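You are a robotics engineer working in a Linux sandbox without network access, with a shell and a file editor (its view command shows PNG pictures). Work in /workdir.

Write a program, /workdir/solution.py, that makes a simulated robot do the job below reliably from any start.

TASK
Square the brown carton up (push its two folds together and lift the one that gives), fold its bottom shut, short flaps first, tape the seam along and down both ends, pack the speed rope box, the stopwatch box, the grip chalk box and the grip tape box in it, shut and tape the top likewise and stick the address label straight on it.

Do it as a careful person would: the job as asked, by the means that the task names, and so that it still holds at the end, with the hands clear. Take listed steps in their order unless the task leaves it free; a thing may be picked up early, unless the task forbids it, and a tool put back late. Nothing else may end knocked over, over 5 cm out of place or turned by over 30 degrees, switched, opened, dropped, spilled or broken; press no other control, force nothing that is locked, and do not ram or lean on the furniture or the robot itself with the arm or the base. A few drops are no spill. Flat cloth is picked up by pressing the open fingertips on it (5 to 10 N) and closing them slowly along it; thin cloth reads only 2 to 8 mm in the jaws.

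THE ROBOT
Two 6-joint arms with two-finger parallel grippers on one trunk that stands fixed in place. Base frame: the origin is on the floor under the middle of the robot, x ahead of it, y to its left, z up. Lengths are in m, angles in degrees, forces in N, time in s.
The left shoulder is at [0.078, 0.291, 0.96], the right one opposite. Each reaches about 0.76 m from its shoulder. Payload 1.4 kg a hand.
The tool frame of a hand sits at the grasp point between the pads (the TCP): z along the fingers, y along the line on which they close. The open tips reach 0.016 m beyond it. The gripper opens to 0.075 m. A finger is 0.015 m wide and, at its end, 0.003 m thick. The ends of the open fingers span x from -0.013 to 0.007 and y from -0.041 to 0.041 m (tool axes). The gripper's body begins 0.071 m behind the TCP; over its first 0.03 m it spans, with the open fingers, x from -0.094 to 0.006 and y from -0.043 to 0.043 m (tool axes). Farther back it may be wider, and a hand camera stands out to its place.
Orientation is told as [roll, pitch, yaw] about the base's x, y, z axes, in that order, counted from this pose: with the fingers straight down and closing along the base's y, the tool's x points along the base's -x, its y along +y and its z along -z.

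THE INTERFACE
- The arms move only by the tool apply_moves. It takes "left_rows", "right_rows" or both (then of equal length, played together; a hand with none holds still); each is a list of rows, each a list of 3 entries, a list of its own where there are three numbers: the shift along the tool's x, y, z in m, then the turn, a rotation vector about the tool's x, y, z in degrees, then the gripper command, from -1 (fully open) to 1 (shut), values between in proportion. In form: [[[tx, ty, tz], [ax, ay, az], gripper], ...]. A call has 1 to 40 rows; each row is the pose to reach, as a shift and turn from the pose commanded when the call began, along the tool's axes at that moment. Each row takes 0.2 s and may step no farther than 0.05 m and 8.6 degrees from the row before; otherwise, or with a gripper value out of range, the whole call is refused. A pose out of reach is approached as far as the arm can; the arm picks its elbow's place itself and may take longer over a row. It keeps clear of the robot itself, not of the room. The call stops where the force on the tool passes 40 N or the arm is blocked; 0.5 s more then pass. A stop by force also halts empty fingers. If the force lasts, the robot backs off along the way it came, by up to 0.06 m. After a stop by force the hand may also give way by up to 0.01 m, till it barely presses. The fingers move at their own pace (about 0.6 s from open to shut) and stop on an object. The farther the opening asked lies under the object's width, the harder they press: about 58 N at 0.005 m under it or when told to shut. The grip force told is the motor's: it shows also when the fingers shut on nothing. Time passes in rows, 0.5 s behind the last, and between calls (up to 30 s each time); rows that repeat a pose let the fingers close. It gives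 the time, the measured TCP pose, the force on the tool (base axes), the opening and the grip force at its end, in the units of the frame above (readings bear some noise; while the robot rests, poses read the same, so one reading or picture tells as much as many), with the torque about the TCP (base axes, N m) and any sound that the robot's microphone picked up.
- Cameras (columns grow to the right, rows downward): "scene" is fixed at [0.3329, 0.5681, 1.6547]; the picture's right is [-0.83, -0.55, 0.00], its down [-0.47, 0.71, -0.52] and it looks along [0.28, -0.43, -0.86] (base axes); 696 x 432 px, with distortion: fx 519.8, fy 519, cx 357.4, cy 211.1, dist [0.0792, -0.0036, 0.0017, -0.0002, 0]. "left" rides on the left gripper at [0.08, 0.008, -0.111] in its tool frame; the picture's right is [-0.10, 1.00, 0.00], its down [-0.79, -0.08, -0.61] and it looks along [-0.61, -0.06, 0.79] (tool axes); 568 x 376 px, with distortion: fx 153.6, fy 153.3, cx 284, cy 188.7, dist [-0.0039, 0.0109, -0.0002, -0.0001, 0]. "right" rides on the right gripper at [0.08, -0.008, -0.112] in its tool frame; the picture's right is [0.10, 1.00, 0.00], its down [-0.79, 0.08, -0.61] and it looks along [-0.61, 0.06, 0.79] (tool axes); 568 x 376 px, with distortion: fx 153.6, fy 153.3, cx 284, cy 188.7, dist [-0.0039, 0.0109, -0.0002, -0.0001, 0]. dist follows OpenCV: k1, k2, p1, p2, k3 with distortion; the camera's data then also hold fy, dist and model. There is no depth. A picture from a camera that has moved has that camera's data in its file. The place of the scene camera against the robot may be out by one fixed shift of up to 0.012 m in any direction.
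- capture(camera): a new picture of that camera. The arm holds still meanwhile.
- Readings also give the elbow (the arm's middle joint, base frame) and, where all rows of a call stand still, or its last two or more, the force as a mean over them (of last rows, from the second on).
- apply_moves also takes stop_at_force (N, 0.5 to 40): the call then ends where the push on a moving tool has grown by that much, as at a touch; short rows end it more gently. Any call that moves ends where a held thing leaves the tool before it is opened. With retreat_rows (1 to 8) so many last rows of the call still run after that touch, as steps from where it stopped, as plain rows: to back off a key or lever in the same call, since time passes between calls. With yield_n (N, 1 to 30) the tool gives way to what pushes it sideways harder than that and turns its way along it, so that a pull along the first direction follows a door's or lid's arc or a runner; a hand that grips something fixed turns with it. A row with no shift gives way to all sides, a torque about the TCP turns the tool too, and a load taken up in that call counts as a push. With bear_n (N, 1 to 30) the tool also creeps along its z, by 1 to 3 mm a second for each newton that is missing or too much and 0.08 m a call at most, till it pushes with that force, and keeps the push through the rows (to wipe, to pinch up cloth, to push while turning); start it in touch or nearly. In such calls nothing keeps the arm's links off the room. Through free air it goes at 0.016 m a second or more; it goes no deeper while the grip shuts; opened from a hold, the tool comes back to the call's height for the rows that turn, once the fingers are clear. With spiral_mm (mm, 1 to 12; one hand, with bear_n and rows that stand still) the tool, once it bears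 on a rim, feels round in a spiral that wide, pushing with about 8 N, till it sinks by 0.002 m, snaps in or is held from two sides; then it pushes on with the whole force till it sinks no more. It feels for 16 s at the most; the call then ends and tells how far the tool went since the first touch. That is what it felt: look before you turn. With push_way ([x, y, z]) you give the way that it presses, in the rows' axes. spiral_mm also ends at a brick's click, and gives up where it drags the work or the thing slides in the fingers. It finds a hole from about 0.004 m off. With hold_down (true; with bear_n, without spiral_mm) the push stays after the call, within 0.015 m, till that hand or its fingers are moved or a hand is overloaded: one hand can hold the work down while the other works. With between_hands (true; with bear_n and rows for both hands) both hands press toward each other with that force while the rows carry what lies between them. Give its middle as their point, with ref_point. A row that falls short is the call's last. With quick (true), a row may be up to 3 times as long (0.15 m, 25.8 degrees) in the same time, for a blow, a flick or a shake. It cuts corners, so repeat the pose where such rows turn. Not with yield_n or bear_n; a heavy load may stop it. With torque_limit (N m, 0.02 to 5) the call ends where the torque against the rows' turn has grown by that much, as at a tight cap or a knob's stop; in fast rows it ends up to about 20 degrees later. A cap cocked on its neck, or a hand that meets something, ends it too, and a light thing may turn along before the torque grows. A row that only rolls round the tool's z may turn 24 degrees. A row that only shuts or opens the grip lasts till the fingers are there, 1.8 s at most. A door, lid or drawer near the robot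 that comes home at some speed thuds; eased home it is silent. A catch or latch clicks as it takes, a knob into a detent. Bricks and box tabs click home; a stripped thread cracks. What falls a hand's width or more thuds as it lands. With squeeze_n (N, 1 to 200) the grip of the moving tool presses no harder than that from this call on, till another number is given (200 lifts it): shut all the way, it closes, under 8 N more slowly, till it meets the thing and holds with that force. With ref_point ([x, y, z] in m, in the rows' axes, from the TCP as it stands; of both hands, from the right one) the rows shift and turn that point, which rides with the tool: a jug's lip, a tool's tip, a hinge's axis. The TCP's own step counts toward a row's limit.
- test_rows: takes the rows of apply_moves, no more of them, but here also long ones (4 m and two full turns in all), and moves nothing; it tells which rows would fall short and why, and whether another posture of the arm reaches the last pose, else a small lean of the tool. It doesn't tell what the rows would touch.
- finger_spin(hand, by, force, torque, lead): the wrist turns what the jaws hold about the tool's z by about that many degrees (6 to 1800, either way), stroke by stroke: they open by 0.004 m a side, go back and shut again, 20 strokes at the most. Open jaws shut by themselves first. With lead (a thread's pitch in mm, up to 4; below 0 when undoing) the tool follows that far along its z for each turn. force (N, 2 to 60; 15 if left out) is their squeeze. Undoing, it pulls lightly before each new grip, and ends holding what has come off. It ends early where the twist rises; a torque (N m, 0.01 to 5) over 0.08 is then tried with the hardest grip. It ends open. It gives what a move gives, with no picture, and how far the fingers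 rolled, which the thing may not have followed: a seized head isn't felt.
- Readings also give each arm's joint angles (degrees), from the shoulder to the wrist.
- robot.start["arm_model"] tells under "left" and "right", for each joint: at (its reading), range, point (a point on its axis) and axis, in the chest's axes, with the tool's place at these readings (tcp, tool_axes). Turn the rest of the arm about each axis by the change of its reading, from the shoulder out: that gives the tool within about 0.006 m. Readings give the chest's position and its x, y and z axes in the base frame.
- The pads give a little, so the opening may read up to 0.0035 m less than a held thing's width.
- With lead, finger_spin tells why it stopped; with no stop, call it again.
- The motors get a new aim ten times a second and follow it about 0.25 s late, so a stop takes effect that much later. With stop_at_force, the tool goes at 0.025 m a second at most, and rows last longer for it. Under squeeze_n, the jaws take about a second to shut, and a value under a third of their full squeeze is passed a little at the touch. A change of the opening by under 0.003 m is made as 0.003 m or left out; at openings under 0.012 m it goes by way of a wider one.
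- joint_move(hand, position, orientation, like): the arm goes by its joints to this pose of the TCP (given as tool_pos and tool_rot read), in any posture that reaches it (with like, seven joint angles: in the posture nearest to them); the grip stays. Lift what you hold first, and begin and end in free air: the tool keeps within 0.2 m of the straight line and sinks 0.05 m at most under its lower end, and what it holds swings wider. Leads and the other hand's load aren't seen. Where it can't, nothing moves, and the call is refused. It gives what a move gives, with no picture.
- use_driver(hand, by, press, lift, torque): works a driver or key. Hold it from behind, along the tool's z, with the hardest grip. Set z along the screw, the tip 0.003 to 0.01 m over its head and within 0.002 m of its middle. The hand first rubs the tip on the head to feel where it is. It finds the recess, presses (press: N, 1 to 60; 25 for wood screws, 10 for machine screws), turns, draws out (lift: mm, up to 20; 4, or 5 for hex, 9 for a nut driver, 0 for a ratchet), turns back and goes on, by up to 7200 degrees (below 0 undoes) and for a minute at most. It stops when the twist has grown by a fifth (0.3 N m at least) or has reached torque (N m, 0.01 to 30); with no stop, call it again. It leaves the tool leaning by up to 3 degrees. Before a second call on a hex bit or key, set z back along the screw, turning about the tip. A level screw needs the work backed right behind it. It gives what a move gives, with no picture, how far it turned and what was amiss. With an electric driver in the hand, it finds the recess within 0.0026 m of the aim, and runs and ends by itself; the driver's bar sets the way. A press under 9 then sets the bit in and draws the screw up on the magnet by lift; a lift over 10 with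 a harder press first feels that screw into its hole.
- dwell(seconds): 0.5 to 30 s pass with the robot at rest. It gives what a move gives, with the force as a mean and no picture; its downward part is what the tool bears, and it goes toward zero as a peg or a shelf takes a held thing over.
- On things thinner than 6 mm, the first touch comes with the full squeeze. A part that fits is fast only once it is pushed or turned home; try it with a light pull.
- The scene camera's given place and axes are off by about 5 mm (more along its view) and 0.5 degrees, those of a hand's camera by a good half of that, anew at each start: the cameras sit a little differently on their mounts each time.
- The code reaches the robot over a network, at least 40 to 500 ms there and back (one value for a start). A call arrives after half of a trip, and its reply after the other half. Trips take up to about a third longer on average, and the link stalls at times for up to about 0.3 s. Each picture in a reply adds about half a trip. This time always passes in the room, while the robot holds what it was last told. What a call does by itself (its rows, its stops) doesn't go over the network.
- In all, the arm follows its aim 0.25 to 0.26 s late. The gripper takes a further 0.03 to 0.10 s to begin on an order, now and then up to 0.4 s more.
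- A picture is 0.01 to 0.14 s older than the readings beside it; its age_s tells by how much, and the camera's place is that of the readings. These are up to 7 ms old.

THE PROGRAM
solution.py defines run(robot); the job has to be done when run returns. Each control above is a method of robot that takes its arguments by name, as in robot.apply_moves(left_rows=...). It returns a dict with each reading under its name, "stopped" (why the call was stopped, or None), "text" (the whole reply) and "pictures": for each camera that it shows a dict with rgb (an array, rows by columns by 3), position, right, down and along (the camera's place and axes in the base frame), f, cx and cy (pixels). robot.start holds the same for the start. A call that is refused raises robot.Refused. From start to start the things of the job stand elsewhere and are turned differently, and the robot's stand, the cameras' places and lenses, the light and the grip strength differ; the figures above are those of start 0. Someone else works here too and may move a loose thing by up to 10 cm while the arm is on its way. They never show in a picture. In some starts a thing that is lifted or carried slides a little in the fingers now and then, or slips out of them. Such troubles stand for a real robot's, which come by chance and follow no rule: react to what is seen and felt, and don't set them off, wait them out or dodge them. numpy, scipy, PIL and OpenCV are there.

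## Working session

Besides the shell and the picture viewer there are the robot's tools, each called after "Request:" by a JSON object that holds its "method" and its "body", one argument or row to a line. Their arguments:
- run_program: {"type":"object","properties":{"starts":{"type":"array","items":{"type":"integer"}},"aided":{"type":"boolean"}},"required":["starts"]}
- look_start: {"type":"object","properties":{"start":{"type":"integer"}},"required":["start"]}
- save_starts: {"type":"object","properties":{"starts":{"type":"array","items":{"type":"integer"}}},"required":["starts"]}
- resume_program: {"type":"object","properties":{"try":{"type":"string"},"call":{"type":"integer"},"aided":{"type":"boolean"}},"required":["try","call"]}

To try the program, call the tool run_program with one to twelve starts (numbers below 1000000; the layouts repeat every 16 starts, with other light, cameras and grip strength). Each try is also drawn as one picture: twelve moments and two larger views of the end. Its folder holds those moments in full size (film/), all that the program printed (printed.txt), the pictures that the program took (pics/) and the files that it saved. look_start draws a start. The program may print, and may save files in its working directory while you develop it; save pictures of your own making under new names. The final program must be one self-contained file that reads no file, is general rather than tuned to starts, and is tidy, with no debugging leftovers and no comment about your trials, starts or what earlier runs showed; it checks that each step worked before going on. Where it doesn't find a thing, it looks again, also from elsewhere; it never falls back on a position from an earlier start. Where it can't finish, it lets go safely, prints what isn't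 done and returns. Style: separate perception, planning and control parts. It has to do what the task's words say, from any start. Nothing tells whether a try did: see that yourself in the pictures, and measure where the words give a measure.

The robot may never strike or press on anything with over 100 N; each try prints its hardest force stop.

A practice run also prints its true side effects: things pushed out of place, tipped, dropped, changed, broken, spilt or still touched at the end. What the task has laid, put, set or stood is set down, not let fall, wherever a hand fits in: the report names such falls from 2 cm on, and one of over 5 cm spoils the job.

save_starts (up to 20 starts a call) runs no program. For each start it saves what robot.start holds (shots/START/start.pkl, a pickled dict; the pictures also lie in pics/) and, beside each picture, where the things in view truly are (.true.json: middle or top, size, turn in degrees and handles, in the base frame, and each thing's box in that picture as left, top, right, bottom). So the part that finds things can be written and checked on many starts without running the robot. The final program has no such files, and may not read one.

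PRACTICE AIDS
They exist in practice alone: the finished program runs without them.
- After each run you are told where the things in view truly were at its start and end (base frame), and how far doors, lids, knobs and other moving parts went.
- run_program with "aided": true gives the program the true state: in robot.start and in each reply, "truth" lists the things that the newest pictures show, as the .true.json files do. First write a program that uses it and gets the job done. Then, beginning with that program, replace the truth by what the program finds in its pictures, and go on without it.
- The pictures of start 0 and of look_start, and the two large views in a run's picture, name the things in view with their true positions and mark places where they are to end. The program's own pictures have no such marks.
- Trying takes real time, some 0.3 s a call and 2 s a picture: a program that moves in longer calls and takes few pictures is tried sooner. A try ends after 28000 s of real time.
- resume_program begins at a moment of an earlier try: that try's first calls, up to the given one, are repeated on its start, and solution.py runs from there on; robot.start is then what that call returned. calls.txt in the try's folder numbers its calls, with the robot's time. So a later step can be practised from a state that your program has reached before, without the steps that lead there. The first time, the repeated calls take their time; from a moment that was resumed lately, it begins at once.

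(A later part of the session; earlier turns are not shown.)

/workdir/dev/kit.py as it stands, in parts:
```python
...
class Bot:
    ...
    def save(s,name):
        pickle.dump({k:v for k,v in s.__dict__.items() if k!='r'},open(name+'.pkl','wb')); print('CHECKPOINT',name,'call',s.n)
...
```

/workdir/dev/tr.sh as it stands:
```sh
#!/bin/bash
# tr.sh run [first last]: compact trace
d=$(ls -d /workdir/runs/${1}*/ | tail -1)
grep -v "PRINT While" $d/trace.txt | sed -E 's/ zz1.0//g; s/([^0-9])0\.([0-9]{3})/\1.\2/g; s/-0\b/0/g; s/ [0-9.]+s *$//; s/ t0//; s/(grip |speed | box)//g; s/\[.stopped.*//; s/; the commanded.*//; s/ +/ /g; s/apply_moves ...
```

Request:
{"method": "run_program", "body": {
  "starts": [96,97,99,101,104,105,108,109,110],
  "aided": false
}}

```text
start 96: the program ran to its end; ended at 2176 s after 810 calls; force stops 0; side effects: none; picture: runs/118_start96/film.png
truly, at the start (base frame, m): brown carton middle [0.466, 0.002, 0.724], turned -81.0 degrees; speed rope box middle [0.679, 0.26, 0.738], turned -22.0 degrees; brown carton inside top [0.424, -0.004, 0.8], turned -81.0 degrees; stopwatch box middle [0.445, 0.216, 0.734], turned -116.0 degrees; grip chalk box middle [0.757, 0.123, 0.738], turned -25.0 degrees; grip tape box middle [0.513, 0.374, 0.737], turned 161.0 degrees; address label middle [0.783, -0.256, 0.795], turned -75.0 degrees; brown carton back bottom flap middle [0.403, -0.159, 0.733], turned to 0.0 degrees (shut 90.0, open 0.0); brown carton front bottom flap middle [0.381, -0.011, 0.724], turned to 0.0 degrees (shut 90.0, open 0.0); brown carton left bottom flap middle [0.381, 0.014, 0.73], turned to 0.0 degrees (shut 90.0, open 0.0); brown carton back wall middle [0.488, -0.146, 0.733], turned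 to 178.0 degrees (shut 90.0, open 0.0); brown carton left wall middle [0.462, 0.027, 0.73], turned to 2.0 degrees (shut 90.0, open 0.0); brown carton back top flap middle [0.574, -0.133, 0.733], turned to 0.0 degrees (shut 90.0, open 0.0); brown carton left top flap middle [0.544, 0.039, 0.73], turned to 0.0 degrees (shut 90.0, open 0.0); brown carton front top flap middle [0.551, 0.015, 0.724], turned to 0.0 degrees (shut 90.0, open 0.0)
truly, at the end (base frame, m): brown carton middle [0.499, -0.143, 0.772], turned -178.0 degrees; address label middle [0.5, -0.098, 0.822], turned -89.0 degrees; red tape gun middle [0.568, -0.444, 0.749], turned 13.0 degrees; brown carton front top flap middle [0.497, -0.105, 0.82], turned to 90.2 degrees (shut 90.0, open 0.0); brown carton right top flap middle [0.432, -0.068, 0.816], turned to 89.9 degrees (shut 90.0, open 0.0); brown carton right wall middle [0.394, -0.07, 0.772], turned to 89.6 degrees (shut 90.0, open 0.0); brown carton left top flap middle [0.559, -0.064, 0.816], turned to 89.9 degrees (shut 90.0, open 0.0); brown carton back top flap middle [0.494, -0.027, 0.82], turned to 90.2 degrees (shut 90.0, open 0.0); game ball middle [0.455, -0.715, 0.733], turned 90.0 degrees; brown carton left wall middle [0.597, -0.062, 0.772], turned to 89.6 degrees (shut 90.0, open 0.0)
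truly, parts that move: brown carton back bottom flap turns from 90 (shut) to 0 (open) degrees: 0 at the start, -14.8 to 90.3 on the way, 90 at the end; brown carton front bottom flap turns from 90 (shut) to 0 (open) degrees: 0 at the start, -10.5 to 90.3 on the way, 90 at the end; brown carton left bottom flap turns from 90 (shut) to 0 (open) degrees: 0 at the start, 0 to 132.7 on the way, 89.7 at the end; brown carton back wall turns from 90 (shut) to 0 (open) degrees: 178 at the start, 45 to 178 on the way, 90.4 at the end; brown carton left wall turns from 90 (shut) to 0 (open) degrees: 2 at the start, 2 to 135 on the way, 89.6 at the end; brown carton back top flap turns from 90 (shut) to 0 (open) degrees: 0 at the start, -124.4 to 90.3 on the way, 90.2 at the end; brown carton left top flap turns from 90 (shut) to 0 (open) degrees: 0 at the start, 0 to 129.1 on the way, 89.9 at the end; brown carton front top flap turns from 90 (shut) to 0 (open) degrees: 0 at the start, -125 to 90.3 on the way, 90.2 at the end
While trying to tape the seam: the tape did not stick

start 97: the program ran to its end; ended at 2178 s after 849 calls; force stops 0; side effects: none; picture: runs/118_start97/film.png
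truly, at the start (base frame, m): brown carton middle [0.435, -0.14, 0.724], turned -70.0 degrees; speed rope box middle [0.369, 0.236, 0.738], turned 163.0 degrees; brown carton inside top [0.395, -0.154, 0.8], turned -70.0 degrees; stopwatch box middle [0.359, 0.11, 0.734], turned 106.0 degrees; grip chalk box middle [0.458, 0.129, 0.738], turned -37.0 degrees; grip tape box middle [0.627, -0.068, 0.737], turned -94.0 degrees; address label middle [0.678, -0.369, 0.795], turned -96.0 degrees; brown carton front bottom flap middle [0.353, -0.169, 0.724], turned to 0.0 degrees (shut 90.0, open 0.0); brown carton left bottom flap middle [0.349, -0.144, 0.73], turned to 0.0 degrees (shut 90.0, open 0.0); brown carton back bottom flap middle [0.404, -0.31, 0.733], turned to 0.0 degrees (shut 90.0, open 0.0); brown carton left wall middle [0.426, -0.116, 0.73], turned to 2.0 degrees (shut 90.0, open 0.0); brown carton back wall middle [0.485, -0.281, 0.733], turned to 178.0 degrees (shut 90.0, open 0.0); brown carton left top flap middle [0.504, -0.088, 0.73], turned to 0.0 degrees (shut 90.0, open 0.0); brown carton front top flap middle [0.516, -0.111, 0.724], turned to 0.0 degrees (shut 90.0, open 0.0); brown carton back top flap middle [0.566, -0.252, 0.733], turned to 0.0 degrees (shut 90.0, open 0.0); red tape gun middle [0.503, -0.569, 0.749], turned -6.0 degrees
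truly, at the end (base frame, m): brown carton middle [0.486, -0.149, 0.772], turned -177.0 degrees; address label middle [0.481, -0.107, 0.822], turned -88.0 degrees; brown carton front top flap middle [0.484, -0.111, 0.82], turned to 90.2 degrees (shut 90.0, open 0.0); red tape gun middle [0.506, -0.57, 0.749], turned -8.0 degrees; brown carton right top flap middle [0.418, -0.075, 0.816], turned to 89.9 degrees (shut 90.0, open 0.0); brown carton right wall middle [0.38, -0.077, 0.772], turned to 89.5 degrees (shut 90.0, open 0.0); brown carton left top flap middle [0.545, -0.069, 0.816], turned to 89.9 degrees (shut 90.0, open 0.0); brown carton back top flap middle [0.479, -0.033, 0.82], turned to 90.2 degrees (shut 90.0, open 0.0); label feeder middle [0.718, -0.374, 0.757], turned -96.0 degrees; brown carton left wall middle [0.583, -0.067, 0.772], turned to 89.5 degrees (shut 90.0, open 0.0)
truly, parts that move: brown carton front bottom flap turns from 90 (shut) to 0 (open) degrees: 0 at the start, -10.8 to 90.3 on the way, 90 at the end; brown carton left bottom flap turns from 90 (shut) to 0 (open) degrees: 0 at the start, 0 to 133.4 on the way, 89.7 at the end; brown carton back bottom flap turns from 90 (shut) to 0 (open) degrees: 0 at the start, -11.5 to 90.3 on the way, 90 at the end; brown carton left wall turns from 90 (shut) to 0 (open) degrees: 2 at the start, 2 to 135 on the way, 89.5 at the end; brown carton back wall turns from 90 (shut) to 0 (open) degrees: 178 at the start, 45 to 178 on the way, 90.5 at the end; brown carton left top flap turns from 90 (shut) to 0 (open) degrees: 0 at the start, 0 to 121.1 on the way, 89.9 at the end; brown carton front top flap turns from 90 (shut) to 0 (open) degrees: 0 at the start, -124.8 to 90.3 on the way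, 90.2 at the end; brown carton back top flap turns from 90 (shut) to 0 (open) degrees: 0 at the start, -127.6 to 90.3 on the way, 90.2 at the end
While trying to move the grip tape box: stopped in row 5 (right hand): the held thing left the tool; the commanded pose is now the measured one
While trying to move the grip tape box: stopped in row 5 (right hand): the held thing left the tool; the commanded pose is now the measured one

start 99: the program ran to its end; ended at 2148 s after 755 calls; force stops 0; side effects: none; picture: runs/118_start99/film.png
truly, at the start (base frame, m): brown carton middle [0.482, -0.024, 0.724], turned -102.0 degrees; speed rope box middle [0.516, 0.324, 0.738], turned 65.0 degrees; brown carton inside top [0.441, -0.016, 0.8], turned -102.0 degrees; stopwatch box middle [0.387, 0.178, 0.735], turned 100.0 degrees; grip chalk box middle [0.701, -0.032, 0.738], turned -16.0 degrees; grip tape box middle [0.638, 0.22, 0.737], turned 117.0 degrees; address label middle [0.746, -0.263, 0.795], turned -77.0 degrees; brown carton back bottom flap middle [0.367, -0.153, 0.733], turned to 0.0 degrees (shut 90.0, open 0.0); brown carton front bottom flap middle [0.397, -0.007, 0.724], turned to 0.0 degrees (shut 90.0, open 0.0); brown carton back wall middle [0.451, -0.171, 0.733], turned to 178.0 degrees (shut 90.0, open 0.0); brown carton left bottom flap middle [0.406, 0.017, 0.73], turned to 0.0 degrees (shut 90.0, open 0.0); brown carton left wall middle [0.487, 0.0, 0.73], turned to 2.0 degrees (shut 90.0, open 0.0); brown carton back top flap middle [0.536, -0.189, 0.733], turned to 0.0 degrees (shut 90.0, open 0.0); brown carton front top flap middle [0.567, -0.042, 0.724], turned to 0.0 degrees (shut 90.0, open 0.0);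 brown carton left top flap middle [0.568, -0.016, 0.73], turned to 0.0 degrees (shut 90.0, open 0.0); red tape gun middle [0.51, -0.42, 0.749], turned 1.0 degrees
truly, at the end (base frame, m): brown carton middle [0.495, -0.141, 0.772], turned -179.0 degrees; address label middle [0.493, -0.103, 0.822], turned -90.0 degrees; red tape gun middle [0.51, -0.425, 0.749], turned 0.0 degrees; brown carton front top flap middle [0.495, -0.103, 0.82], turned to 90.2 degrees (shut 90.0, open 0.0); brown carton right top flap middle [0.43, -0.065, 0.816], turned to 89.9 degrees (shut 90.0, open 0.0); brown carton right wall middle [0.392, -0.066, 0.772], turned to 89.8 degrees (shut 90.0, open 0.0); brown carton left top flap middle [0.557, -0.062, 0.816], turned to 89.9 degrees (shut 90.0, open 0.0); game ball middle [0.405, -0.715, 0.733], turned 90.0 degrees; brown carton back top flap middle [0.492, -0.025, 0.82], turned to 90.2 degrees (shut 90.0, open 0.0)
truly, parts that move: brown carton back bottom flap turns from 90 (shut) to 0 (open) degrees: 0 at the start, -17.4 to 90.3 on the way, 90 at the end; brown carton front bottom flap turns from 90 (shut) to 0 (open) degrees: 0 at the start, -9.6 to 90.3 on the way, 90 at the end; brown carton back wall turns from 90 (shut) to 0 (open) degrees: 178 at the start, 45 to 178 on the way, 90.2 at the end; brown carton left bottom flap turns from 90 (shut) to 0 (open) degrees: 0 at the start, 0 to 131.5 on the way, 89.7 at the end; brown carton left wall turns from 90 (shut) to 0 (open) degrees: 2 at the start, 2 to 135 on the way, 89.8 at the end; brown carton back top flap turns from 90 (shut) to 0 (open) degrees: 0 at the start, -126.9 to 90.3 on the way, 90.2 at the end; brown carton front top flap turns from 90 (shut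) to 0 (open) degrees: 0 at the start, -126.1 to 90.3 on the way, 90.2 at the end; brown carton left top flap turns from 90 (shut) to 0 (open) degrees: 0 at the start, -0.6 to 126.8 on the way, 89.9 at the end

start 101: the program ran to its end; ended at 1887 s after 752 calls; force stops 0; side effects: none; picture: runs/118_start101/film.png
truly, at the start (base frame, m): brown carton middle [0.406, -0.024, 0.724], turned -109.0 degrees; speed rope box middle [0.364, 0.33, 0.738], turned 129.0 degrees; brown carton inside top [0.367, -0.01, 0.8], turned -109.0 degrees; stopwatch box middle [0.37, 0.187, 0.735], turned 110.0 degrees; grip chalk box middle [0.507, 0.194, 0.738], turned -17.0 degrees; grip tape box middle [0.543, 0.324, 0.737], turned 36.0 degrees; address label middle [0.619, -0.237, 0.795], turned -106.0 degrees; brown carton back bottom flap middle [0.275, -0.137, 0.733], turned to 0.0 degrees (shut 90.0, open 0.0); brown carton back wall middle [0.357, -0.165, 0.733], turned to 178.0 degrees (shut 90.0, open 0.0); brown carton right bottom flap middle [0.271, -0.162, 0.726], turned to -0.0 degrees (shut 90.0, open 0.0); brown carton front bottom flap middle [0.325, 0.005, 0.724], turned to 0.0 degrees (shut 90.0, open 0.0); brown carton left bottom flap middle [0.337, 0.027, 0.73], turned to 0.0 degrees (shut 90.0, open 0.0); brown carton left wall middle [0.415, 0.0, 0.73], turned to 2.0 degrees (shut 90.0, open 0.0); brown carton back top flap middle [0.438, -0.194, 0.733], turned to 0.0 degrees (shut 90.0, open 0.0); brown carton front top flap middle [0.488, -0.052, 0.724], turned to 0.0 degrees (shut 90.0, open 0.0); brown carton left top flap middle [0.493, -0.027, 0.73], turned to 0.0 degrees (shut 90.0, open 0.0)
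truly, at the end (base frame, m): brown carton middle [0.457, -0.051, 0.772], turned -180.0 degrees; address label middle [0.456, -0.006, 0.822], turned -90.0 degrees; red tape gun middle [0.485, -0.471, 0.749], turned -7.0 degrees; brown carton back wall middle [0.454, 0.103, 0.772], turned to 90.5 degrees (shut 90.0, open 0.0); brown carton back top flap middle [0.455, 0.065, 0.82], turned to 90.2 degrees (shut 90.0, open 0.0); label feeder middle [0.658, -0.248, 0.757], turned -106.0 degrees; brown carton front top flap middle [0.456, -0.013, 0.82], turned to 90.3 degrees (shut 90.0, open 0.0); brown carton left top flap middle [0.519, 0.026, 0.816], turned to 89.9 degrees (shut 90.0, open 0.0); brown carton right wall middle [0.354, 0.025, 0.772], turned to 89.5 degrees (shut 90.0, open 0.0); game ball middle [0.305, -0.715, 0.733], turned 90.0 degrees
truly, parts that move: brown carton back bottom flap turns from 90 (shut) to 0 (open) degrees: 0 at the start, -13.2 to 90.3 on the way, 90 at the end; brown carton back wall turns from 90 (shut) to 0 (open) degrees: 178 at the start, 45 to 178 on the way, 90.5 at the end; brown carton right bottom flap turns from 90 (shut) to 0 (open) degrees: -0 at the start, -0 to 137.9 on the way, 89.7 at the end; brown carton front bottom flap turns from 90 (shut) to 0 (open) degrees: 0 at the start, -8.1 to 90.3 on the way, 90 at the end; brown carton left bottom flap turns from 90 (shut) to 0 (open) degrees: 0 at the start, 0 to 137.4 on the way, 89.7 at the end; brown carton left wall turns from 90 (shut) to 0 (open) degrees: 2 at the start, 2 to 135 on the way, 89.5 at the end; brown carton back top flap turns from 90 (shut) to 0 (open) degrees: 0 at the start, -123.9 to 90.3 on the way, 90.2 at the end; brown carton front top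 flap turns from 90 (shut) to 0 (open) degrees: 0 at the start, -122.7 to 90.3 on the way, 90.3 at the end
While trying to move the stopwatch box: the stopwatch box has been moved

start 104: the program ran to its end; ended at 2492 s after 1019 calls; force stops 2, the hardest at 40 N; side effects: none; picture: runs/118_start104/film.png
truly, at the start (base frame, m): brown carton middle [0.39, 0.089, 0.724], turned -19.0 degrees; speed rope box middle [0.443, 0.363, 0.738], turned 121.0 degrees; brown carton inside top [0.377, 0.049, 0.8], turned -19.0 degrees; stopwatch box middle [0.288, 0.41, 0.734], turned 177.0 degrees; grip chalk box middle [0.266, 0.265, 0.738], turned -44.0 degrees; grip tape box middle [0.566, 0.263, 0.737], turned -171.0 degrees; address label middle [0.589, -0.187, 0.795], turned -101.0 degrees; brown carton left bottom flap middle [0.34, 0.019, 0.73], turned to 0.0 degrees (shut 90.0, open 0.0); brown carton front bottom flap middle [0.363, 0.007, 0.724], turned to 0.0 degrees (shut 90.0, open 0.0); brown carton left top flap middle [0.393, 0.175, 0.73], turned to 0.0 degrees (shut 90.0, open 0.0); brown carton front top flap middle [0.418, 0.171, 0.724], turned to 0.0 degrees (shut 90.0, open 0.0); brown carton left wall middle [0.367, 0.097, 0.73], turned to 2.0 degrees (shut 90.0, open 0.0); brown carton back bottom flap middle [0.504, -0.041, 0.733], turned to 0.0 degrees (shut 90.0, open 0.0); brown carton right bottom flap middle [0.529, -0.045, 0.726], turned to -0.0 degrees (shut 90.0, open 0.0); brown carton back wall middle [0.532, 0.041, 0.733], turned to 178.0 degrees (shut 90.0, open 0.0); brown carton back top flap middle [0.56, 0.122, 0.733], turned to 0.0 degrees (shut 90.0, open 0.0)
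truly, at the end (base frame, m): brown carton middle [0.564, 0.02, 0.772], turned -120.0 degrees; address label middle [0.598, -0.034, 0.72], turned -16.0 degrees; red tape gun middle [0.517, -0.397, 0.749], turned 15.0 degrees; brown carton left top flap middle [0.529, 0.11, 0.816], turned to 89.9 degrees (shut 90.0, open 0.0); brown carton left wall middle [0.547, 0.144, 0.772], turned to 87.4 degrees (shut 90.0, open 0.0); brown carton back top flap middle [0.461, 0.071, 0.82], turned to 90.2 degrees (shut 90.0, open 0.0); brown carton back wall middle [0.428, 0.09, 0.772], turned to 92.6 degrees (shut 90.0, open 0.0); game ball middle [0.305, -0.665, 0.733], turned 90.0 degrees; rod grip middle [0.395, -0.692, 0.73], turned -32.0 degrees; brown carton front top flap middle [0.531, 0.039, 0.82], turned to 90.2 degrees (shut 90.0, open 0.0); label feeder middle [0.624, -0.179, 0.757], turned -113.0 degrees; carton leaflet middle [0.753, 0.201, 0.853], turned -86.0 degrees; brown carton right top flap middle [0.463, 0.0, 0.816], turned to 89.9 degrees (shut 90.0, open 0.0); striker rod middle [0.49, -0.742, 0.763], turned 90.0 degrees; bearing clip middle [0.305, -0.729, 0.729], turned -90.0 degrees; brown carton right wall middle [0.446, -0.033, 0.772], turned to 87.4 degrees (shut 90.0, open 0.0)
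truly, parts that move: brown carton left bottom flap turns from 90 (shut) to 0 (open) degrees: 0 at the start, 0 to 131.3 on the way, 89.7 at the end; brown carton front bottom flap turns from 90 (shut) to 0 (open) degrees: 0 at the start, -10.5 to 90.3 on the way, 90 at the end; brown carton left top flap turns from 90 (shut) to 0 (open) degrees: 0 at the start, 0 to 123.8 on the way, 89.9 at the end; brown carton front top flap turns from 90 (shut) to 0 (open) degrees: 0 at the start, -120.5 to 90.3 on the way, 90.2 at the end; brown carton left wall turns from 90 (shut) to 0 (open) degrees: 2 at the start, 2 to 135 on the way, 87.4 at the end; brown carton back bottom flap turns from 90 (shut) to 0 (open) degrees: 0 at the start, -11.1 to 90.3 on the way, 90 at the end; brown carton right bottom flap turns from 90 (shut) to 0 (open) degrees: -0 at the start, -0.1 to 134.2 on the way, 89.7 at the end; brown carton back wall turns from 90 (shut) to 0 (open) degrees: 178 at the start, 45 to 178 on the way, 92.6 at the end
While trying to square the carton up: the fingers slipped off the folds
While trying to square the carton up: stopped in row 6 (right hand): the force on the tool passed its limit at 40 N (the readings are from after the stop); the commanded pose is now the measured one
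While trying to square the carton up: the fingers slipped off the folds
While trying to square the carton up: stopped in row 5 (right hand): the force on the tool passed its limit at 40 N (the readings are from after the stop); the commanded pose is now the measured one
While trying to square the carton up: the fingers slipped off the folds
While trying to fold a long flap: stopped in row 7 (left hand): the held thing left the tool; the commanded pose is now the measured one
While trying to fold a long flap: the left hand cannot reach [0.369, 0.105, 0.847]
While trying to lay the label on: the address label has slipped out of the fingers
While trying to lay the label on: the label feeder has been moved
While trying to lay the label on: the fingers met something
While trying to lay the label on: the fingers met something
While trying to lay the label on: the fingers met something
Stopped: could not lay the label on. Not done: sticking the label on.

start 105: the program ran to its end; ended at 2067 s after 762 calls; force stops 0; side effects: none; picture: runs/118_start105/film.png
truly, at the start (base frame, m): brown carton middle [0.385, 0.005, 0.724], turned -90.0 degrees; speed rope box middle [0.447, 0.346, 0.738], turned 101.0 degrees; brown carton inside top [0.343, 0.005, 0.8], turned -90.0 degrees; stopwatch box middle [0.315, 0.2, 0.734], turned 3.0 degrees; grip chalk box middle [0.476, 0.181, 0.738], turned 15.0 degrees; grip tape box middle [0.598, 0.126, 0.737], turned -85.0 degrees; address label middle [0.586, -0.26, 0.795], turned -90.0 degrees; brown carton back bottom flap middle [0.299, -0.145, 0.733], turned to 0.0 degrees (shut 90.0, open 0.0); brown carton back wall middle [0.385, -0.145, 0.733], turned to 178.0 degrees (shut 90.0, open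 0.0); brown carton front bottom flap middle [0.299, 0.005, 0.724], turned to 0.0 degrees (shut 90.0, open 0.0); brown carton left bottom flap middle [0.303, 0.03, 0.73], turned to 0.0 degrees (shut 90.0, open 0.0); brown carton left wall middle [0.385, 0.03, 0.73], turned to 2.0 degrees (shut 90.0, open 0.0); brown carton back top flap middle [0.471, -0.145, 0.733], turned to 0.0 degrees (shut 90.0, open 0.0); brown carton front top flap middle [0.471, 0.005, 0.724], turned to 0.0 degrees (shut 90.0, open 0.0); brown carton left top flap middle [0.467, 0.03, 0.73], turned to 0.0 degrees (shut 90.0, open 0.0); label feeder middle [0.626, -0.26, 0.757], turned -90.0 degrees
truly, at the end (base frame, m): brown carton middle [0.464, -0.135, 0.772], turned 179.0 degrees; address label middle [0.466, -0.095, 0.823], turned -94.0 degrees; red tape gun middle [0.415, -0.429, 0.749], turned 9.0 degrees; brown carton front top flap middle [0.465, -0.097, 0.82], turned to 90.2 degrees (shut 90.0, open 0.0); label feeder middle [0.626, -0.26, 0.757], turned -90.0 degrees; brown carton right top flap middle [0.402, -0.057, 0.816], turned to 89.9 degrees (shut 90.0, open 0.0); brown carton left top flap middle [0.529, -0.06, 0.816], turned to 89.9 degrees (shut 90.0, open 0.0); brown carton right wall middle [0.364, -0.056, 0.772], turned to 89.6 degrees (shut 90.0, open 0.0); brown carton back top flap middle [0.466, -0.02, 0.82], turned to 90.2 degrees (shut 90.0, open 0.0); game ball middle [0.305, -0.715, 0.733], turned 90.0 degrees; brown carton back wall middle [0.467, 0.018, 0.772], turned to 90.4 degrees (shut 90.0, open 0.0)
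truly, parts that move: brown carton back bottom flap turns from 90 (shut) to 0 (open) degrees: 0 at the start, -18.4 to 90.3 on the way, 90 at the end; brown carton back wall turns from 90 (shut) to 0 (open) degrees: 178 at the start, 45 to 178 on the way, 90.4 at the end; brown carton front bottom flap turns from 90 (shut) to 0 (open) degrees: 0 at the start, -7.4 to 90.3 on the way, 90 at the end; brown carton left bottom flap turns from 90 (shut) to 0 (open) degrees: 0 at the start, 0 to 131.4 on the way, 89.7 at the end; brown carton left wall turns from 90 (shut) to 0 (open) degrees: 2 at the start, 2 to 135 on the way, 89.6 at the end; brown carton back top flap turns from 90 (shut) to 0 (open) degrees: 0 at the start, -129.6 to 90.3 on the way, 90.2 at the end; brown carton front top flap turns from 90 (shut) to 0 (open) degrees: 0 at the start, -128.8 to 90.3 on the way, 90.2 at the end; brown carton left top flap turns from 90 (shut) to 0 (open) degrees: 0 at the start, -0.5 to 128.7 on the way, 89.9 at the end

start 108: the program ran to its end; ended at 2128 s after 831 calls; force stops 0; side effects: none; picture: runs/118_start108/film.png
truly, at the start (base frame, m): brown carton middle [0.404, -0.101, 0.724], turned -85.0 degrees; speed rope box middle [0.399, 0.189, 0.738], turned -15.0 degrees; brown carton inside top [0.362, -0.105, 0.8], turned -85.0 degrees; stopwatch box middle [0.326, 0.07, 0.734], turned 14.0 degrees; grip chalk box middle [0.511, 0.079, 0.738], turned 163.0 degrees; grip tape box middle [0.606, -0.246, 0.738], turned -134.0 degrees; address label middle [0.67, -0.438, 0.795], turned -81.0 degrees; brown carton back bottom flap middle [0.33, -0.258, 0.733], turned to 0.0 degrees (shut 90.0, open 0.0); brown carton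 left bottom flap middle [0.32, -0.083, 0.73], turned to 0.0 degrees (shut 90.0, open 0.0); brown carton back wall middle [0.416, -0.251, 0.733], turned to 178.0 degrees (shut 90.0, open 0.0); brown carton left wall middle [0.402, -0.076, 0.73], turned to 2.0 degrees (shut 90.0, open 0.0); brown carton front bottom flap middle [0.318, -0.108, 0.724], turned to 0.0 degrees (shut 90.0, open 0.0); brown carton left top flap middle [0.484, -0.07, 0.73], turned to 0.0 degrees (shut 90.0, open 0.0); brown carton back top flap middle [0.502, -0.244, 0.733], turned to 0.0 degrees (shut 90.0, open 0.0); brown carton front top flap middle [0.49, -0.095, 0.724], turned to 0.0 degrees (shut 90.0, open 0.0); red tape gun middle [0.461, -0.564, 0.749], turned 24.0 degrees
truly, at the end (base frame, m): brown carton middle [0.48, -0.155, 0.772], turned 180.0 degrees; address label middle [0.479, -0.113, 0.822], turned -92.0 degrees; red tape gun middle [0.455, -0.567, 0.749], turned 23.0 degrees; brown carton front top flap middle [0.48, -0.117, 0.82], turned to 90.3 degrees (shut 90.0, open 0.0); brown carton right top flap middle [0.416, -0.078, 0.816], turned to 89.9 degrees (shut 90.0, open 0.0); brown carton left top flap middle [0.543, -0.079, 0.816], turned to 89.9 degrees (shut 90.0, open 0.0); brown carton right wall middle [0.378, -0.078, 0.772], turned to 89.5 degrees (shut 90.0, open 0.0); label feeder middle [0.71, -0.432, 0.757], turned -81.0 degrees; brown carton back top flap middle [0.479, -0.04, 0.82], turned to 90.2 degrees (shut 90.0, open 0.0); brown carton left wall middle [0.581, -0.079, 0.772], turned to 89.5 degrees (shut 90.0, open 0.0)
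truly, parts that move: brown carton back bottom flap turns from 90 (shut) to 0 (open) degrees: 0 at the start, -12.1 to 90.3 on the way, 90 at the end; brown carton left bottom flap turns from 90 (shut) to 0 (open) degrees: 0 at the start, 0 to 131.7 on the way, 89.7 at the end; brown carton back wall turns from 90 (shut) to 0 (open) degrees: 178 at the start, 45 to 178 on the way, 90.5 at the end; brown carton left wall turns from 90 (shut) to 0 (open) degrees: 2 at the start, 2 to 135 on the way, 89.5 at the end; brown carton front bottom flap turns from 90 (shut) to 0 (open) degrees: 0 at the start, -7.2 to 90.3 on the way, 90 at the end; brown carton left top flap turns from 90 (shut) to 0 (open) degrees: 0 at the start, 0 to 124.5 on the way, 89.9 at the end; brown carton back top flap turns from 90 (shut) to 0 (open) degrees: 0 at the start, -128.8 to 90.3 on the way, 90.2 at the end; brown carton front top flap turns from 90 (shut) to 0 (open) degrees: 0 at the start, -126.9 to 90.3 on the way, 90.3 at the end
While trying to tape the seam: the right hand cannot reach [0.651, -0.127, 1.07]
While trying to pack the grip chalk box: stopped in row 6 (right hand): the held thing left the tool; the commanded pose is now the measured one

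start 109: the program ran to its end; ended at 2188 s after 814 calls; force stops 0; side effects: none; picture: runs/118_start109/film.png
truly, at the start (base frame, m): brown carton middle [0.402, 0.04, 0.724], turned -74.0 degrees; speed rope box middle [0.36, 0.389, 0.738], turned -102.0 degrees; brown carton inside top [0.361, 0.029, 0.8], turned -74.0 degrees; stopwatch box middle [0.279, 0.241, 0.734], turned -53.0 degrees; grip chalk box middle [0.454, 0.314, 0.738], turned -107.0 degrees; grip tape box middle [0.518, 0.232, 0.737], turned 2.0 degrees; address label middle [0.62, -0.181, 0.795], turned -97.0 degrees; brown carton front bottom flap middle [0.319, 0.017, 0.724], turned to 0.0 degrees (shut 90.0, open 0.0); brown carton left bottom flap middle [0.315, 0.042, 0.73], turned to 0.0 degrees (shut 90.0, open 0.0); brown carton back bottom flap middle [0.359, -0.128, 0.733], turned to 0.0 degrees (shut 90.0, open 0.0); brown carton left wall middle [0.395, 0.064, 0.73], turned to 2.0 degrees (shut 90.0, open 0.0); brown carton back wall middle [0.443, -0.104, 0.733], turned to 178.0 degrees (shut 90.0, open 0.0); brown carton left top flap middle [0.474, 0.087, 0.73], turned to 0.0 degrees (shut 90.0, open 0.0); brown carton front top flap middle [0.485, 0.064, 0.724], turned to 0.0 degrees (shut 90.0, open 0.0); brown carton back top flap middle [0.526, -0.08, 0.733], turned to 0.0 degrees (shut 90.0, open 0.0); red tape gun middle [0.467, -0.393, 0.749], turned 18.0 degrees
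truly, at the end (base frame, m): brown carton middle [0.456, -0.026, 0.772], turned -178.0 degrees; address label middle [0.451, 0.018, 0.822], turned -88.0 degrees; red tape gun middle [0.47, -0.397, 0.749], turned 18.0 degrees; brown carton back wall middle [0.448, 0.127, 0.772], turned to 91.0 degrees (shut 90.0, open 0.0); brown carton back top flap middle [0.449, 0.089, 0.82], turned to 90.2 degrees (shut 90.0, open 0.0); label feeder middle [0.66, -0.187, 0.757], turned -97.0 degrees; brown carton right top flap middle [0.388, 0.049, 0.816], turned to 89.9 degrees (shut 90.0, open 0.0); game ball middle [0.305, -0.665, 0.733], turned 90.0 degrees; brown carton left top flap middle [0.516, 0.052, 0.816], turned to 89.9 degrees (shut 90.0, open 0.0); rod grip middle [0.395, -0.692, 0.73], turned -32.0 degrees; brown carton right wall middle [0.35, 0.047, 0.772], turned to 89.0 degrees (shut 90.0, open 0.0); brown carton front top flap middle [0.454, 0.012, 0.82], turned to 90.2 degrees (shut 90.0, open 0.0)
truly, parts that move: brown carton front bottom flap turns from 90 (shut) to 0 (open) degrees: 0 at the start, -11.2 to 90.3 on the way, 90 at the end; brown carton left bottom flap turns from 90 (shut) to 0 (open) degrees: 0 at the start, 0 to 134.5 on the way, 89.7 at the end; brown carton back bottom flap turns from 90 (shut) to 0 (open) degrees: 0 at the start, -16.2 to 90.3 on the way, 90 at the end; brown carton left wall turns from 90 (shut) to 0 (open) degrees: 2 at the start, 2 to 135 on the way, 89 at the end; brown carton back wall turns from 90 (shut) to 0 (open) degrees: 178 at the start, 45 to 178 on the way, 91 at the end; brown carton left top flap turns from 90 (shut) to 0 (open) degrees: 0 at the start, 0 to 123.8 on the way, 89.9 at the end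; brown carton front top flap turns from 90 (shut) to 0 (open) degrees: 0 at the start, -126.8 to 90.3 on the way, 90.2 at the end; brown carton back top flap turns from 90 (shut) to 0 (open) degrees: 0 at the start, -125.6 to 90.3 on the way, 90.2 at the end
While trying to move the speed rope box: the fingers met something

start 110: the program ran to its end; ended at 1081 s after 399 calls; force stops 0; side effects: none; picture: runs/118_start110/film.png
truly, at the start (base frame, m): brown carton middle [0.548, -0.155, 0.724], turned -120.0 degrees; speed rope box middle [0.452, 0.237, 0.738], turned 102.0 degrees; brown carton inside top [0.511, -0.134, 0.8], turned -120.0 degrees; stopwatch box middle [0.707, 0.259, 0.734], turned 60.0 degrees; grip chalk box middle [0.615, 0.142, 0.738], turned 45.0 degrees; grip tape box middle [0.742, 0.14, 0.737], turned -109.0 degrees; address label middle [0.802, -0.301, 0.795], turned -109.0 degrees; brown carton right bottom flap middle [0.389, -0.266, 0.726], turned to -0.0 degrees (shut 90.0, open 0.0); brown carton right wall middle [0.46, -0.307, 0.726], turned to 2.0 degrees (shut 90.0, open 0.0); brown carton back bottom flap middle [0.398, -0.242, 0.733], turned to 0.0 degrees (shut 90.0, open 0.0); brown carton back wall middle [0.473, -0.285, 0.733], turned to 178.0 degrees (shut 90.0, open 0.0); red tape gun middle [0.544, -0.493, 0.749], turned 10.0 degrees; brown carton back top flap middle [0.548, -0.328, 0.733], turned to 0.0 degrees (shut 90.0, open 0.0); game ball middle [0.455, -0.765, 0.733], turned 90.0 degrees
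truly, at the end (base frame, m): speed rope box middle [0.451, 0.318, 0.738], turned 0.0 degrees; stopwatch box middle [0.707, 0.259, 0.734], turned 60.0 degrees; grip chalk box middle [0.615, 0.142, 0.738], turned 45.0 degrees; grip tape box middle [0.742, 0.14, 0.737], turned -109.0 degrees; address label middle [0.802, -0.301, 0.795], turned -109.0 degrees; red tape gun middle [0.544, -0.493, 0.749], turned 10.0 degrees
truly, parts that move: brown carton right bottom flap turns from 90 (shut) to 0 (open) degrees: -0 at the start, -0 to -0 on the way, -0 at the end; brown carton right wall turns from 90 (shut) to 0 (open) degrees: 2 at the start, 2 to 135 on the way, 82.3 at the end; brown carton back bottom flap turns from 90 (shut) to 0 (open) degrees: 0 at the start, -10.5 to 0 on the way, -1 at the end; brown carton back wall turns from 90 (shut) to 0 (open) degrees: 178 at the start, 45 to 178 on the way, 97.7 at the end; brown carton back top flap turns from 90 (shut) to 0 (open) degrees: 0 at the start, 0 to 0 on the way, 0 at the end; brown carton front bottom flap turns from 90 (shut) to 0 (open) degrees: 0 at the start, 0 to 0.1 on the way, 0 at the end; brown carton left bottom flap turns from 90 (shut) to 0 (open) degrees: 0 at the start, 0 to 0 on the way, 0 at the end; brown carton left wall turns from 90 (shut) to 0 (open) degrees: 2 at the start, 2 to 135 on the way, 82.3 at the end
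While trying to square the carton up: stopped in row 8 (right hand): the held thing left the tool; the commanded pose is now the measured one
While trying to square the carton up: the fingers did not get hold of the flap
While trying to square the carton up: the fingers did not get hold of the flap
While trying to square the carton up: the fingers did not get hold of the flap
While trying to square the carton up: the fingers did not get hold of the flap
While trying to square the carton up: the fingers did not get hold of the flap
While trying to square the carton up: the fingers did not get hold of the flap
While trying to square the carton up: the fingers did not get hold of the flap
While trying to square the carton up: the fingers did not get hold of the flap
While trying to square the carton up: the fingers did not get hold of the flap
While trying to square the carton up: the fingers did not get hold of the flap
While trying to square the carton up: the fingers did not get hold of the flap
Stopped: could not square the carton up. Not done: squaring the carton up, folding the bottom shut, taping the bottom, turning the carton over, packing the boxes, folding the top shut, taping the top, putting the tape gun back, sticking the label on.
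```

View /workdir/runs/118_start110/film.png

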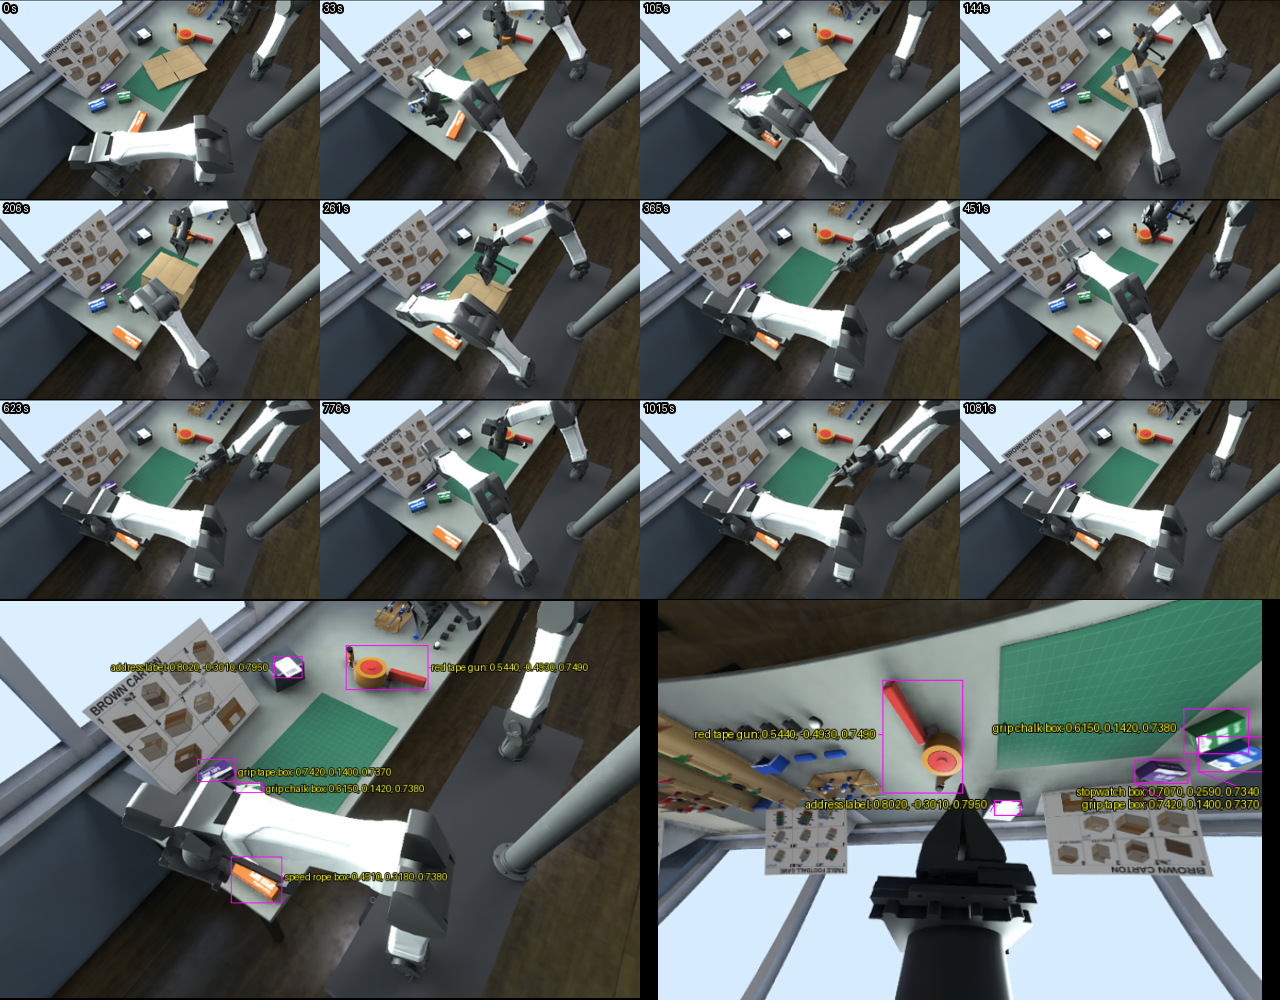

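```bash
cd /workdir/runs/118_start110; ls . film; ls pics | wc -l; ls pics | sed -n 50,140p | grep png | tr '\n' ' '; sed -n 95,150p calls.txt | cut -c1-170; grep -n -i stop calls.txt | head
```

```text
.:
calls.txt
film
film.png
pics
printed.txt
solution.py

film:
00_0s.png
01_33s.png
02_105s.png
03_144s.png
04_206s.png
05_261s.png
06_365s.png
07_451s.png
08_623s.png
09_776s.png
10_1015s.png
11_1081s.png
282
041_right.png 044_left.png 045_right.png 048_left.png 062_left.png 066_left.png 067_right.png 077_left.png 079_right.png 083_left.png 084_right.png 089_left.png 090_right.png 094_left.png 095_right.png 115_left.png 118_right.png 121_left.png 122_right.png 140_left.png 141_right.png 156_left.png 159_right.png 161_left.png 163_right.png 166_left.png 168_right.png 170_left.png 172_right.png 183_left.png 185_right.png 187_left.png 190_right.png 192_left.png 194_right.png 196_left.png 199_right.png 209_left.png 211_right.png 213_left.png 216_right.png 218_left.png 220_right.png 222_left.png 224_right.png 234_left.png 95 215.0 s capture
96 217.5 s apply_moves
97 217.7 s capture
98 222.4 s apply_moves
99 225.1 s apply_moves
100 225.2 s capture
101 225.5 s capture
102 230.1 s apply_moves
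103 231.5 s apply_moves
104 233.0 s apply_moves
105 234.4 s apply_moves
106 237.3 s apply_moves
107 239.9 s apply_moves
108 244.8 s apply_moves
109 249.7 s apply_moves
110 251.8 s apply_moves
111 256.0 s apply_moves
112 261.1 s apply_moves
113 266.2 s apply_moves
114 267.9 s apply_moves
115 270.4 s apply_moves
116 270.5 s capture
117 270.9 s capture
118 276.7 s apply_moves
119 282.6 s apply_moves
120 285.3 s apply_moves
121 288.4 s apply_moves
122 291.0 s apply_moves
123 291.8 s joint_move
124 292.7 s joint_move
125 294.1 s apply_moves
126 295.6 s apply_moves
127 297.4 s apply_moves
128 299.9 s apply_moves
129 303.3 s apply_moves
130 303.4 s capture
131 307.5 s apply_moves
132 307.6 s capture
133 314.2 s apply_moves
134 314.3 s capture
135 319.2 s apply_moves
136 319.4 s capture
137 325.5 s apply_moves
138 325.6 s capture
139 329.7 s apply_moves
140 329.9 s capture
141 336.1 s apply_moves
142 336.2 s capture
143 339.5 s apply_moves
144 339.8 s capture
145 346.7 s apply_moves
146 352.5 s apply_moves
147 355.1 s apply_moves
148 359.8 s apply_moves
149 361.3 s apply_moves
150 362.7 s apply_moves
```

```bash
cd /workdir/runs/118_start110; python - <<'E'
from PIL import Image
fs=['film/04_206s.png','film/05_261s.png','pics/140_left.png','pics/141_right.png','pics/156_left.png','pics/159_right.png']
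im=Image.new('RGB',(1392,432+2*376))
for k,f in enumerate(fs):
    i=Image.open(f); im.paste(i,((k%2)*696,[0,432,808][k//2]))
im.save('/workdir/v/a.png')
E
cd /workdir/dev; ./tr.sh 116_start94 0 150 | grep -v "^ *~.*\(rope\|chalk\|tape\|watch\)"; grep -n stand_on ../runs/116_start94/moves.txt | cut -c1-220
```

```text
0 0s survey
 carton (.510,-.226,.729) y-121 zz0.0 sh3 up[0 0 0 0] ERR 0,-1,0 y0.1 t1 sh0 up[0 0 0 0]
 mat (.536,-.126,.721) y-1 
 tape gun (.537,-.499,.749) y10 ERR -1,0,0 y0.7
 label feeder (.842,-.327,.756) y-20 ERR 1,-1,0 y0.4
 rope (.459,.233,.738) y101 ERR 0,0,0 y0.4
 chalk (.621,.134,.738) y44 ERR 1,-1,0 y0.0
 tape (.748,.130,.737) y70 ERR 0,0,0 y0.1
 stopwatch (.714,.251,.734) y59 ERR 0,1,0 y0.2
 placard (.810,.035,.720) y4 
38 58s square_up
 38 58s make_room (.510,-.226,.729) y-99 zz0.0 sh3 up[0 0 0 0]
 38 58s shift_box rope 5
 38 58s ferry rope (.459,.313,.740) y0
 51 120s drag_flat (.435,-.121,.729) y-89 zz0.0 sh3 up[0 0 0 0]
 ~55 carton 2v (.508,-.224,.729) y-121 zz0.0 sh3 up[0 0 -1 1] sup0.69 ERR -1,1,0 y0.2 t1 sh0 up[0 0 -1 1]
 ~65 carton 2v (.458,-.143,.728) y-94 zz0.0 sh3 up[2 1 -2 2] sup0.73 ERR -3,-1,0 y0.1 t1 sh0 up[2 1 -2 2]
 65 158s drag_flat (.435,-.121,.729) y-89 zz0.0 sh3 up[0 0 0 0]
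 ~69 carton 2v (.457,-.144,.729) y-94 zz0.0 sh4 up[3 0 -1 3] sup0.69 ERR -4,-2,0 y0.0 t1 sh0 up[3 0 -1 3]
 ~74 carton 2v (.442,-.125,.729) y-89 zz0.0 sh4 up[3 1 -2 3] sup0.73 ERR -3,-1,0 y0.3 t1 sh0 up[3 1 -2 3]
 74 174s break_open
 74 174s take_by_the_folds
 ~78 carton 2v (.443,-.125,.728) y-89 zz0.0 sh3 up[1 0 -2 2] sup0.63 ERR -3,-2,-1 y0.1 t1 sh0 up[1 0 -2 2]
 ~96 carton 2v (.441,-.106,.759) y-89 zz0.0 sh28 up[1 0 -1 0] sup0.65 ERR -2,-1,0 y0.3 sh1 up[1 0 -1 0]
 96 229s overbend_folds
 96 229s take_by_the_folds
 ~100 carton 2v (.440,-.105,.758) y-89 zz0.0 sh27 up[0 -1 -2 0] sup0.61 ERR -3,0,-1 y0.3 sh1 up[0 -1 -2 0]
 ~114 carton 2v (.443,-.031,.800) y-89 zz0.0 sh85 up[-2 -2 -2 0] sup0.62 ERR -2,-1,-1 y0.2 sh0 up[-2 -2 -2 0]
 114 284s stand_on_its_head
 ~127 carton 3v (.438,-.015,.846) y-90 sh85 up[-2 3 0 -2] sup0.59 ERR -1,0,1 y0.2 t1 sh1 up[-2 3 0 -2]
127 325s fold_bottom
 127 325s crease_short_flap left
71:115 290s stand_on_its_head:327 l lag[7 1 9] F[0 0 3] w0.4 | [0.442, -0.02, 0.724] y-88 t0 bbf=0 bw=95 fbf=0 lw=85 rbf=-0 rw=85
72:116 296s stand_on_its_head:328 r lag[ 0 -2 -1] F[-1 -1  1] w60.0 | [0.442, -0.02, 0.724] y-88 t0 bbf=0 bw=95 fbf=0 lbf=0 lw=85 rbf=-0 rw=85
73:117 299s stand_on_its_head:329 r lag[-1 -1 -2] F[-1 -1  1] w37.9 | [0.449, -0.019, 0.724] y-88 t0 bbf=-0 bw=95 fbf=0 lbf=0 lw=85 rbf=-0 rw=85
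74:118 303s stand_on_its_head:330 r lag[ -6  -4 -10] F[-2 -1  0] w24.8 | [0.456, -0.016, 0.724] y-89 t1 bbf=-8 bw=96 fbf=0 lbf=0 lw=84 rbf=-0 rw=84
75:119 305s stand_on_its_head:332 r lag[-5 -1 -7] F[-2 -1  0] w9.2 | [0.396, -0.011, 0.765] y-91 t22 bbf=-8 bw=98 fbf=0 lbf=0 lw=82 rbf=-0 rw=82
76:120 308s stand_on_its_head:333 r lag[ -9  -2 -17] F[ 0  1 -2] w3.4 | [0.387, -0.008, 0.77] y-91 t26 bbf=-13 bw=98 fbf=0 lbf=0 lw=82 rbf=-0 rw=82
77:121 315s stand_on_its_head:334 r lag[ 2  0 -1] F[ 1  1 -4] w3.2 | [0.359, -0.004, 0.844] y-89 t89 bbf=-0 bw=96 fbf=0 lbf=0 lw=84 rbf=-0 rw=84
78:122 317s stand_on_its_head:336 r lag[ 2  0 -1] F[ 1  1 -4] w3.2 | [0.359, -0.004, 0.844] y-89 t89 bbf=-0 bw=96 fbf=0 lbf=0 lw=84 rbf=-0 rw=84
79:123 320s stand_on_its_head:337 l lag[1 1 4] F[0 1 2] w0.4 | [0.359, -0.005, 0.844] y-89 t89 bbf=-0 bw=96 fbf=0 lbf=0 lw=84 rbf=-0 rw=84
80:126 325s stand_on_its_head:337 l lag[2 4 0] F[0 1 1] w0.4 | [0.359, -0.005, 0.844] y-89 t89 bbf=-0 bw=96 fbf=0 lbf=0 lw=84 rbf=-0 rw=84
```

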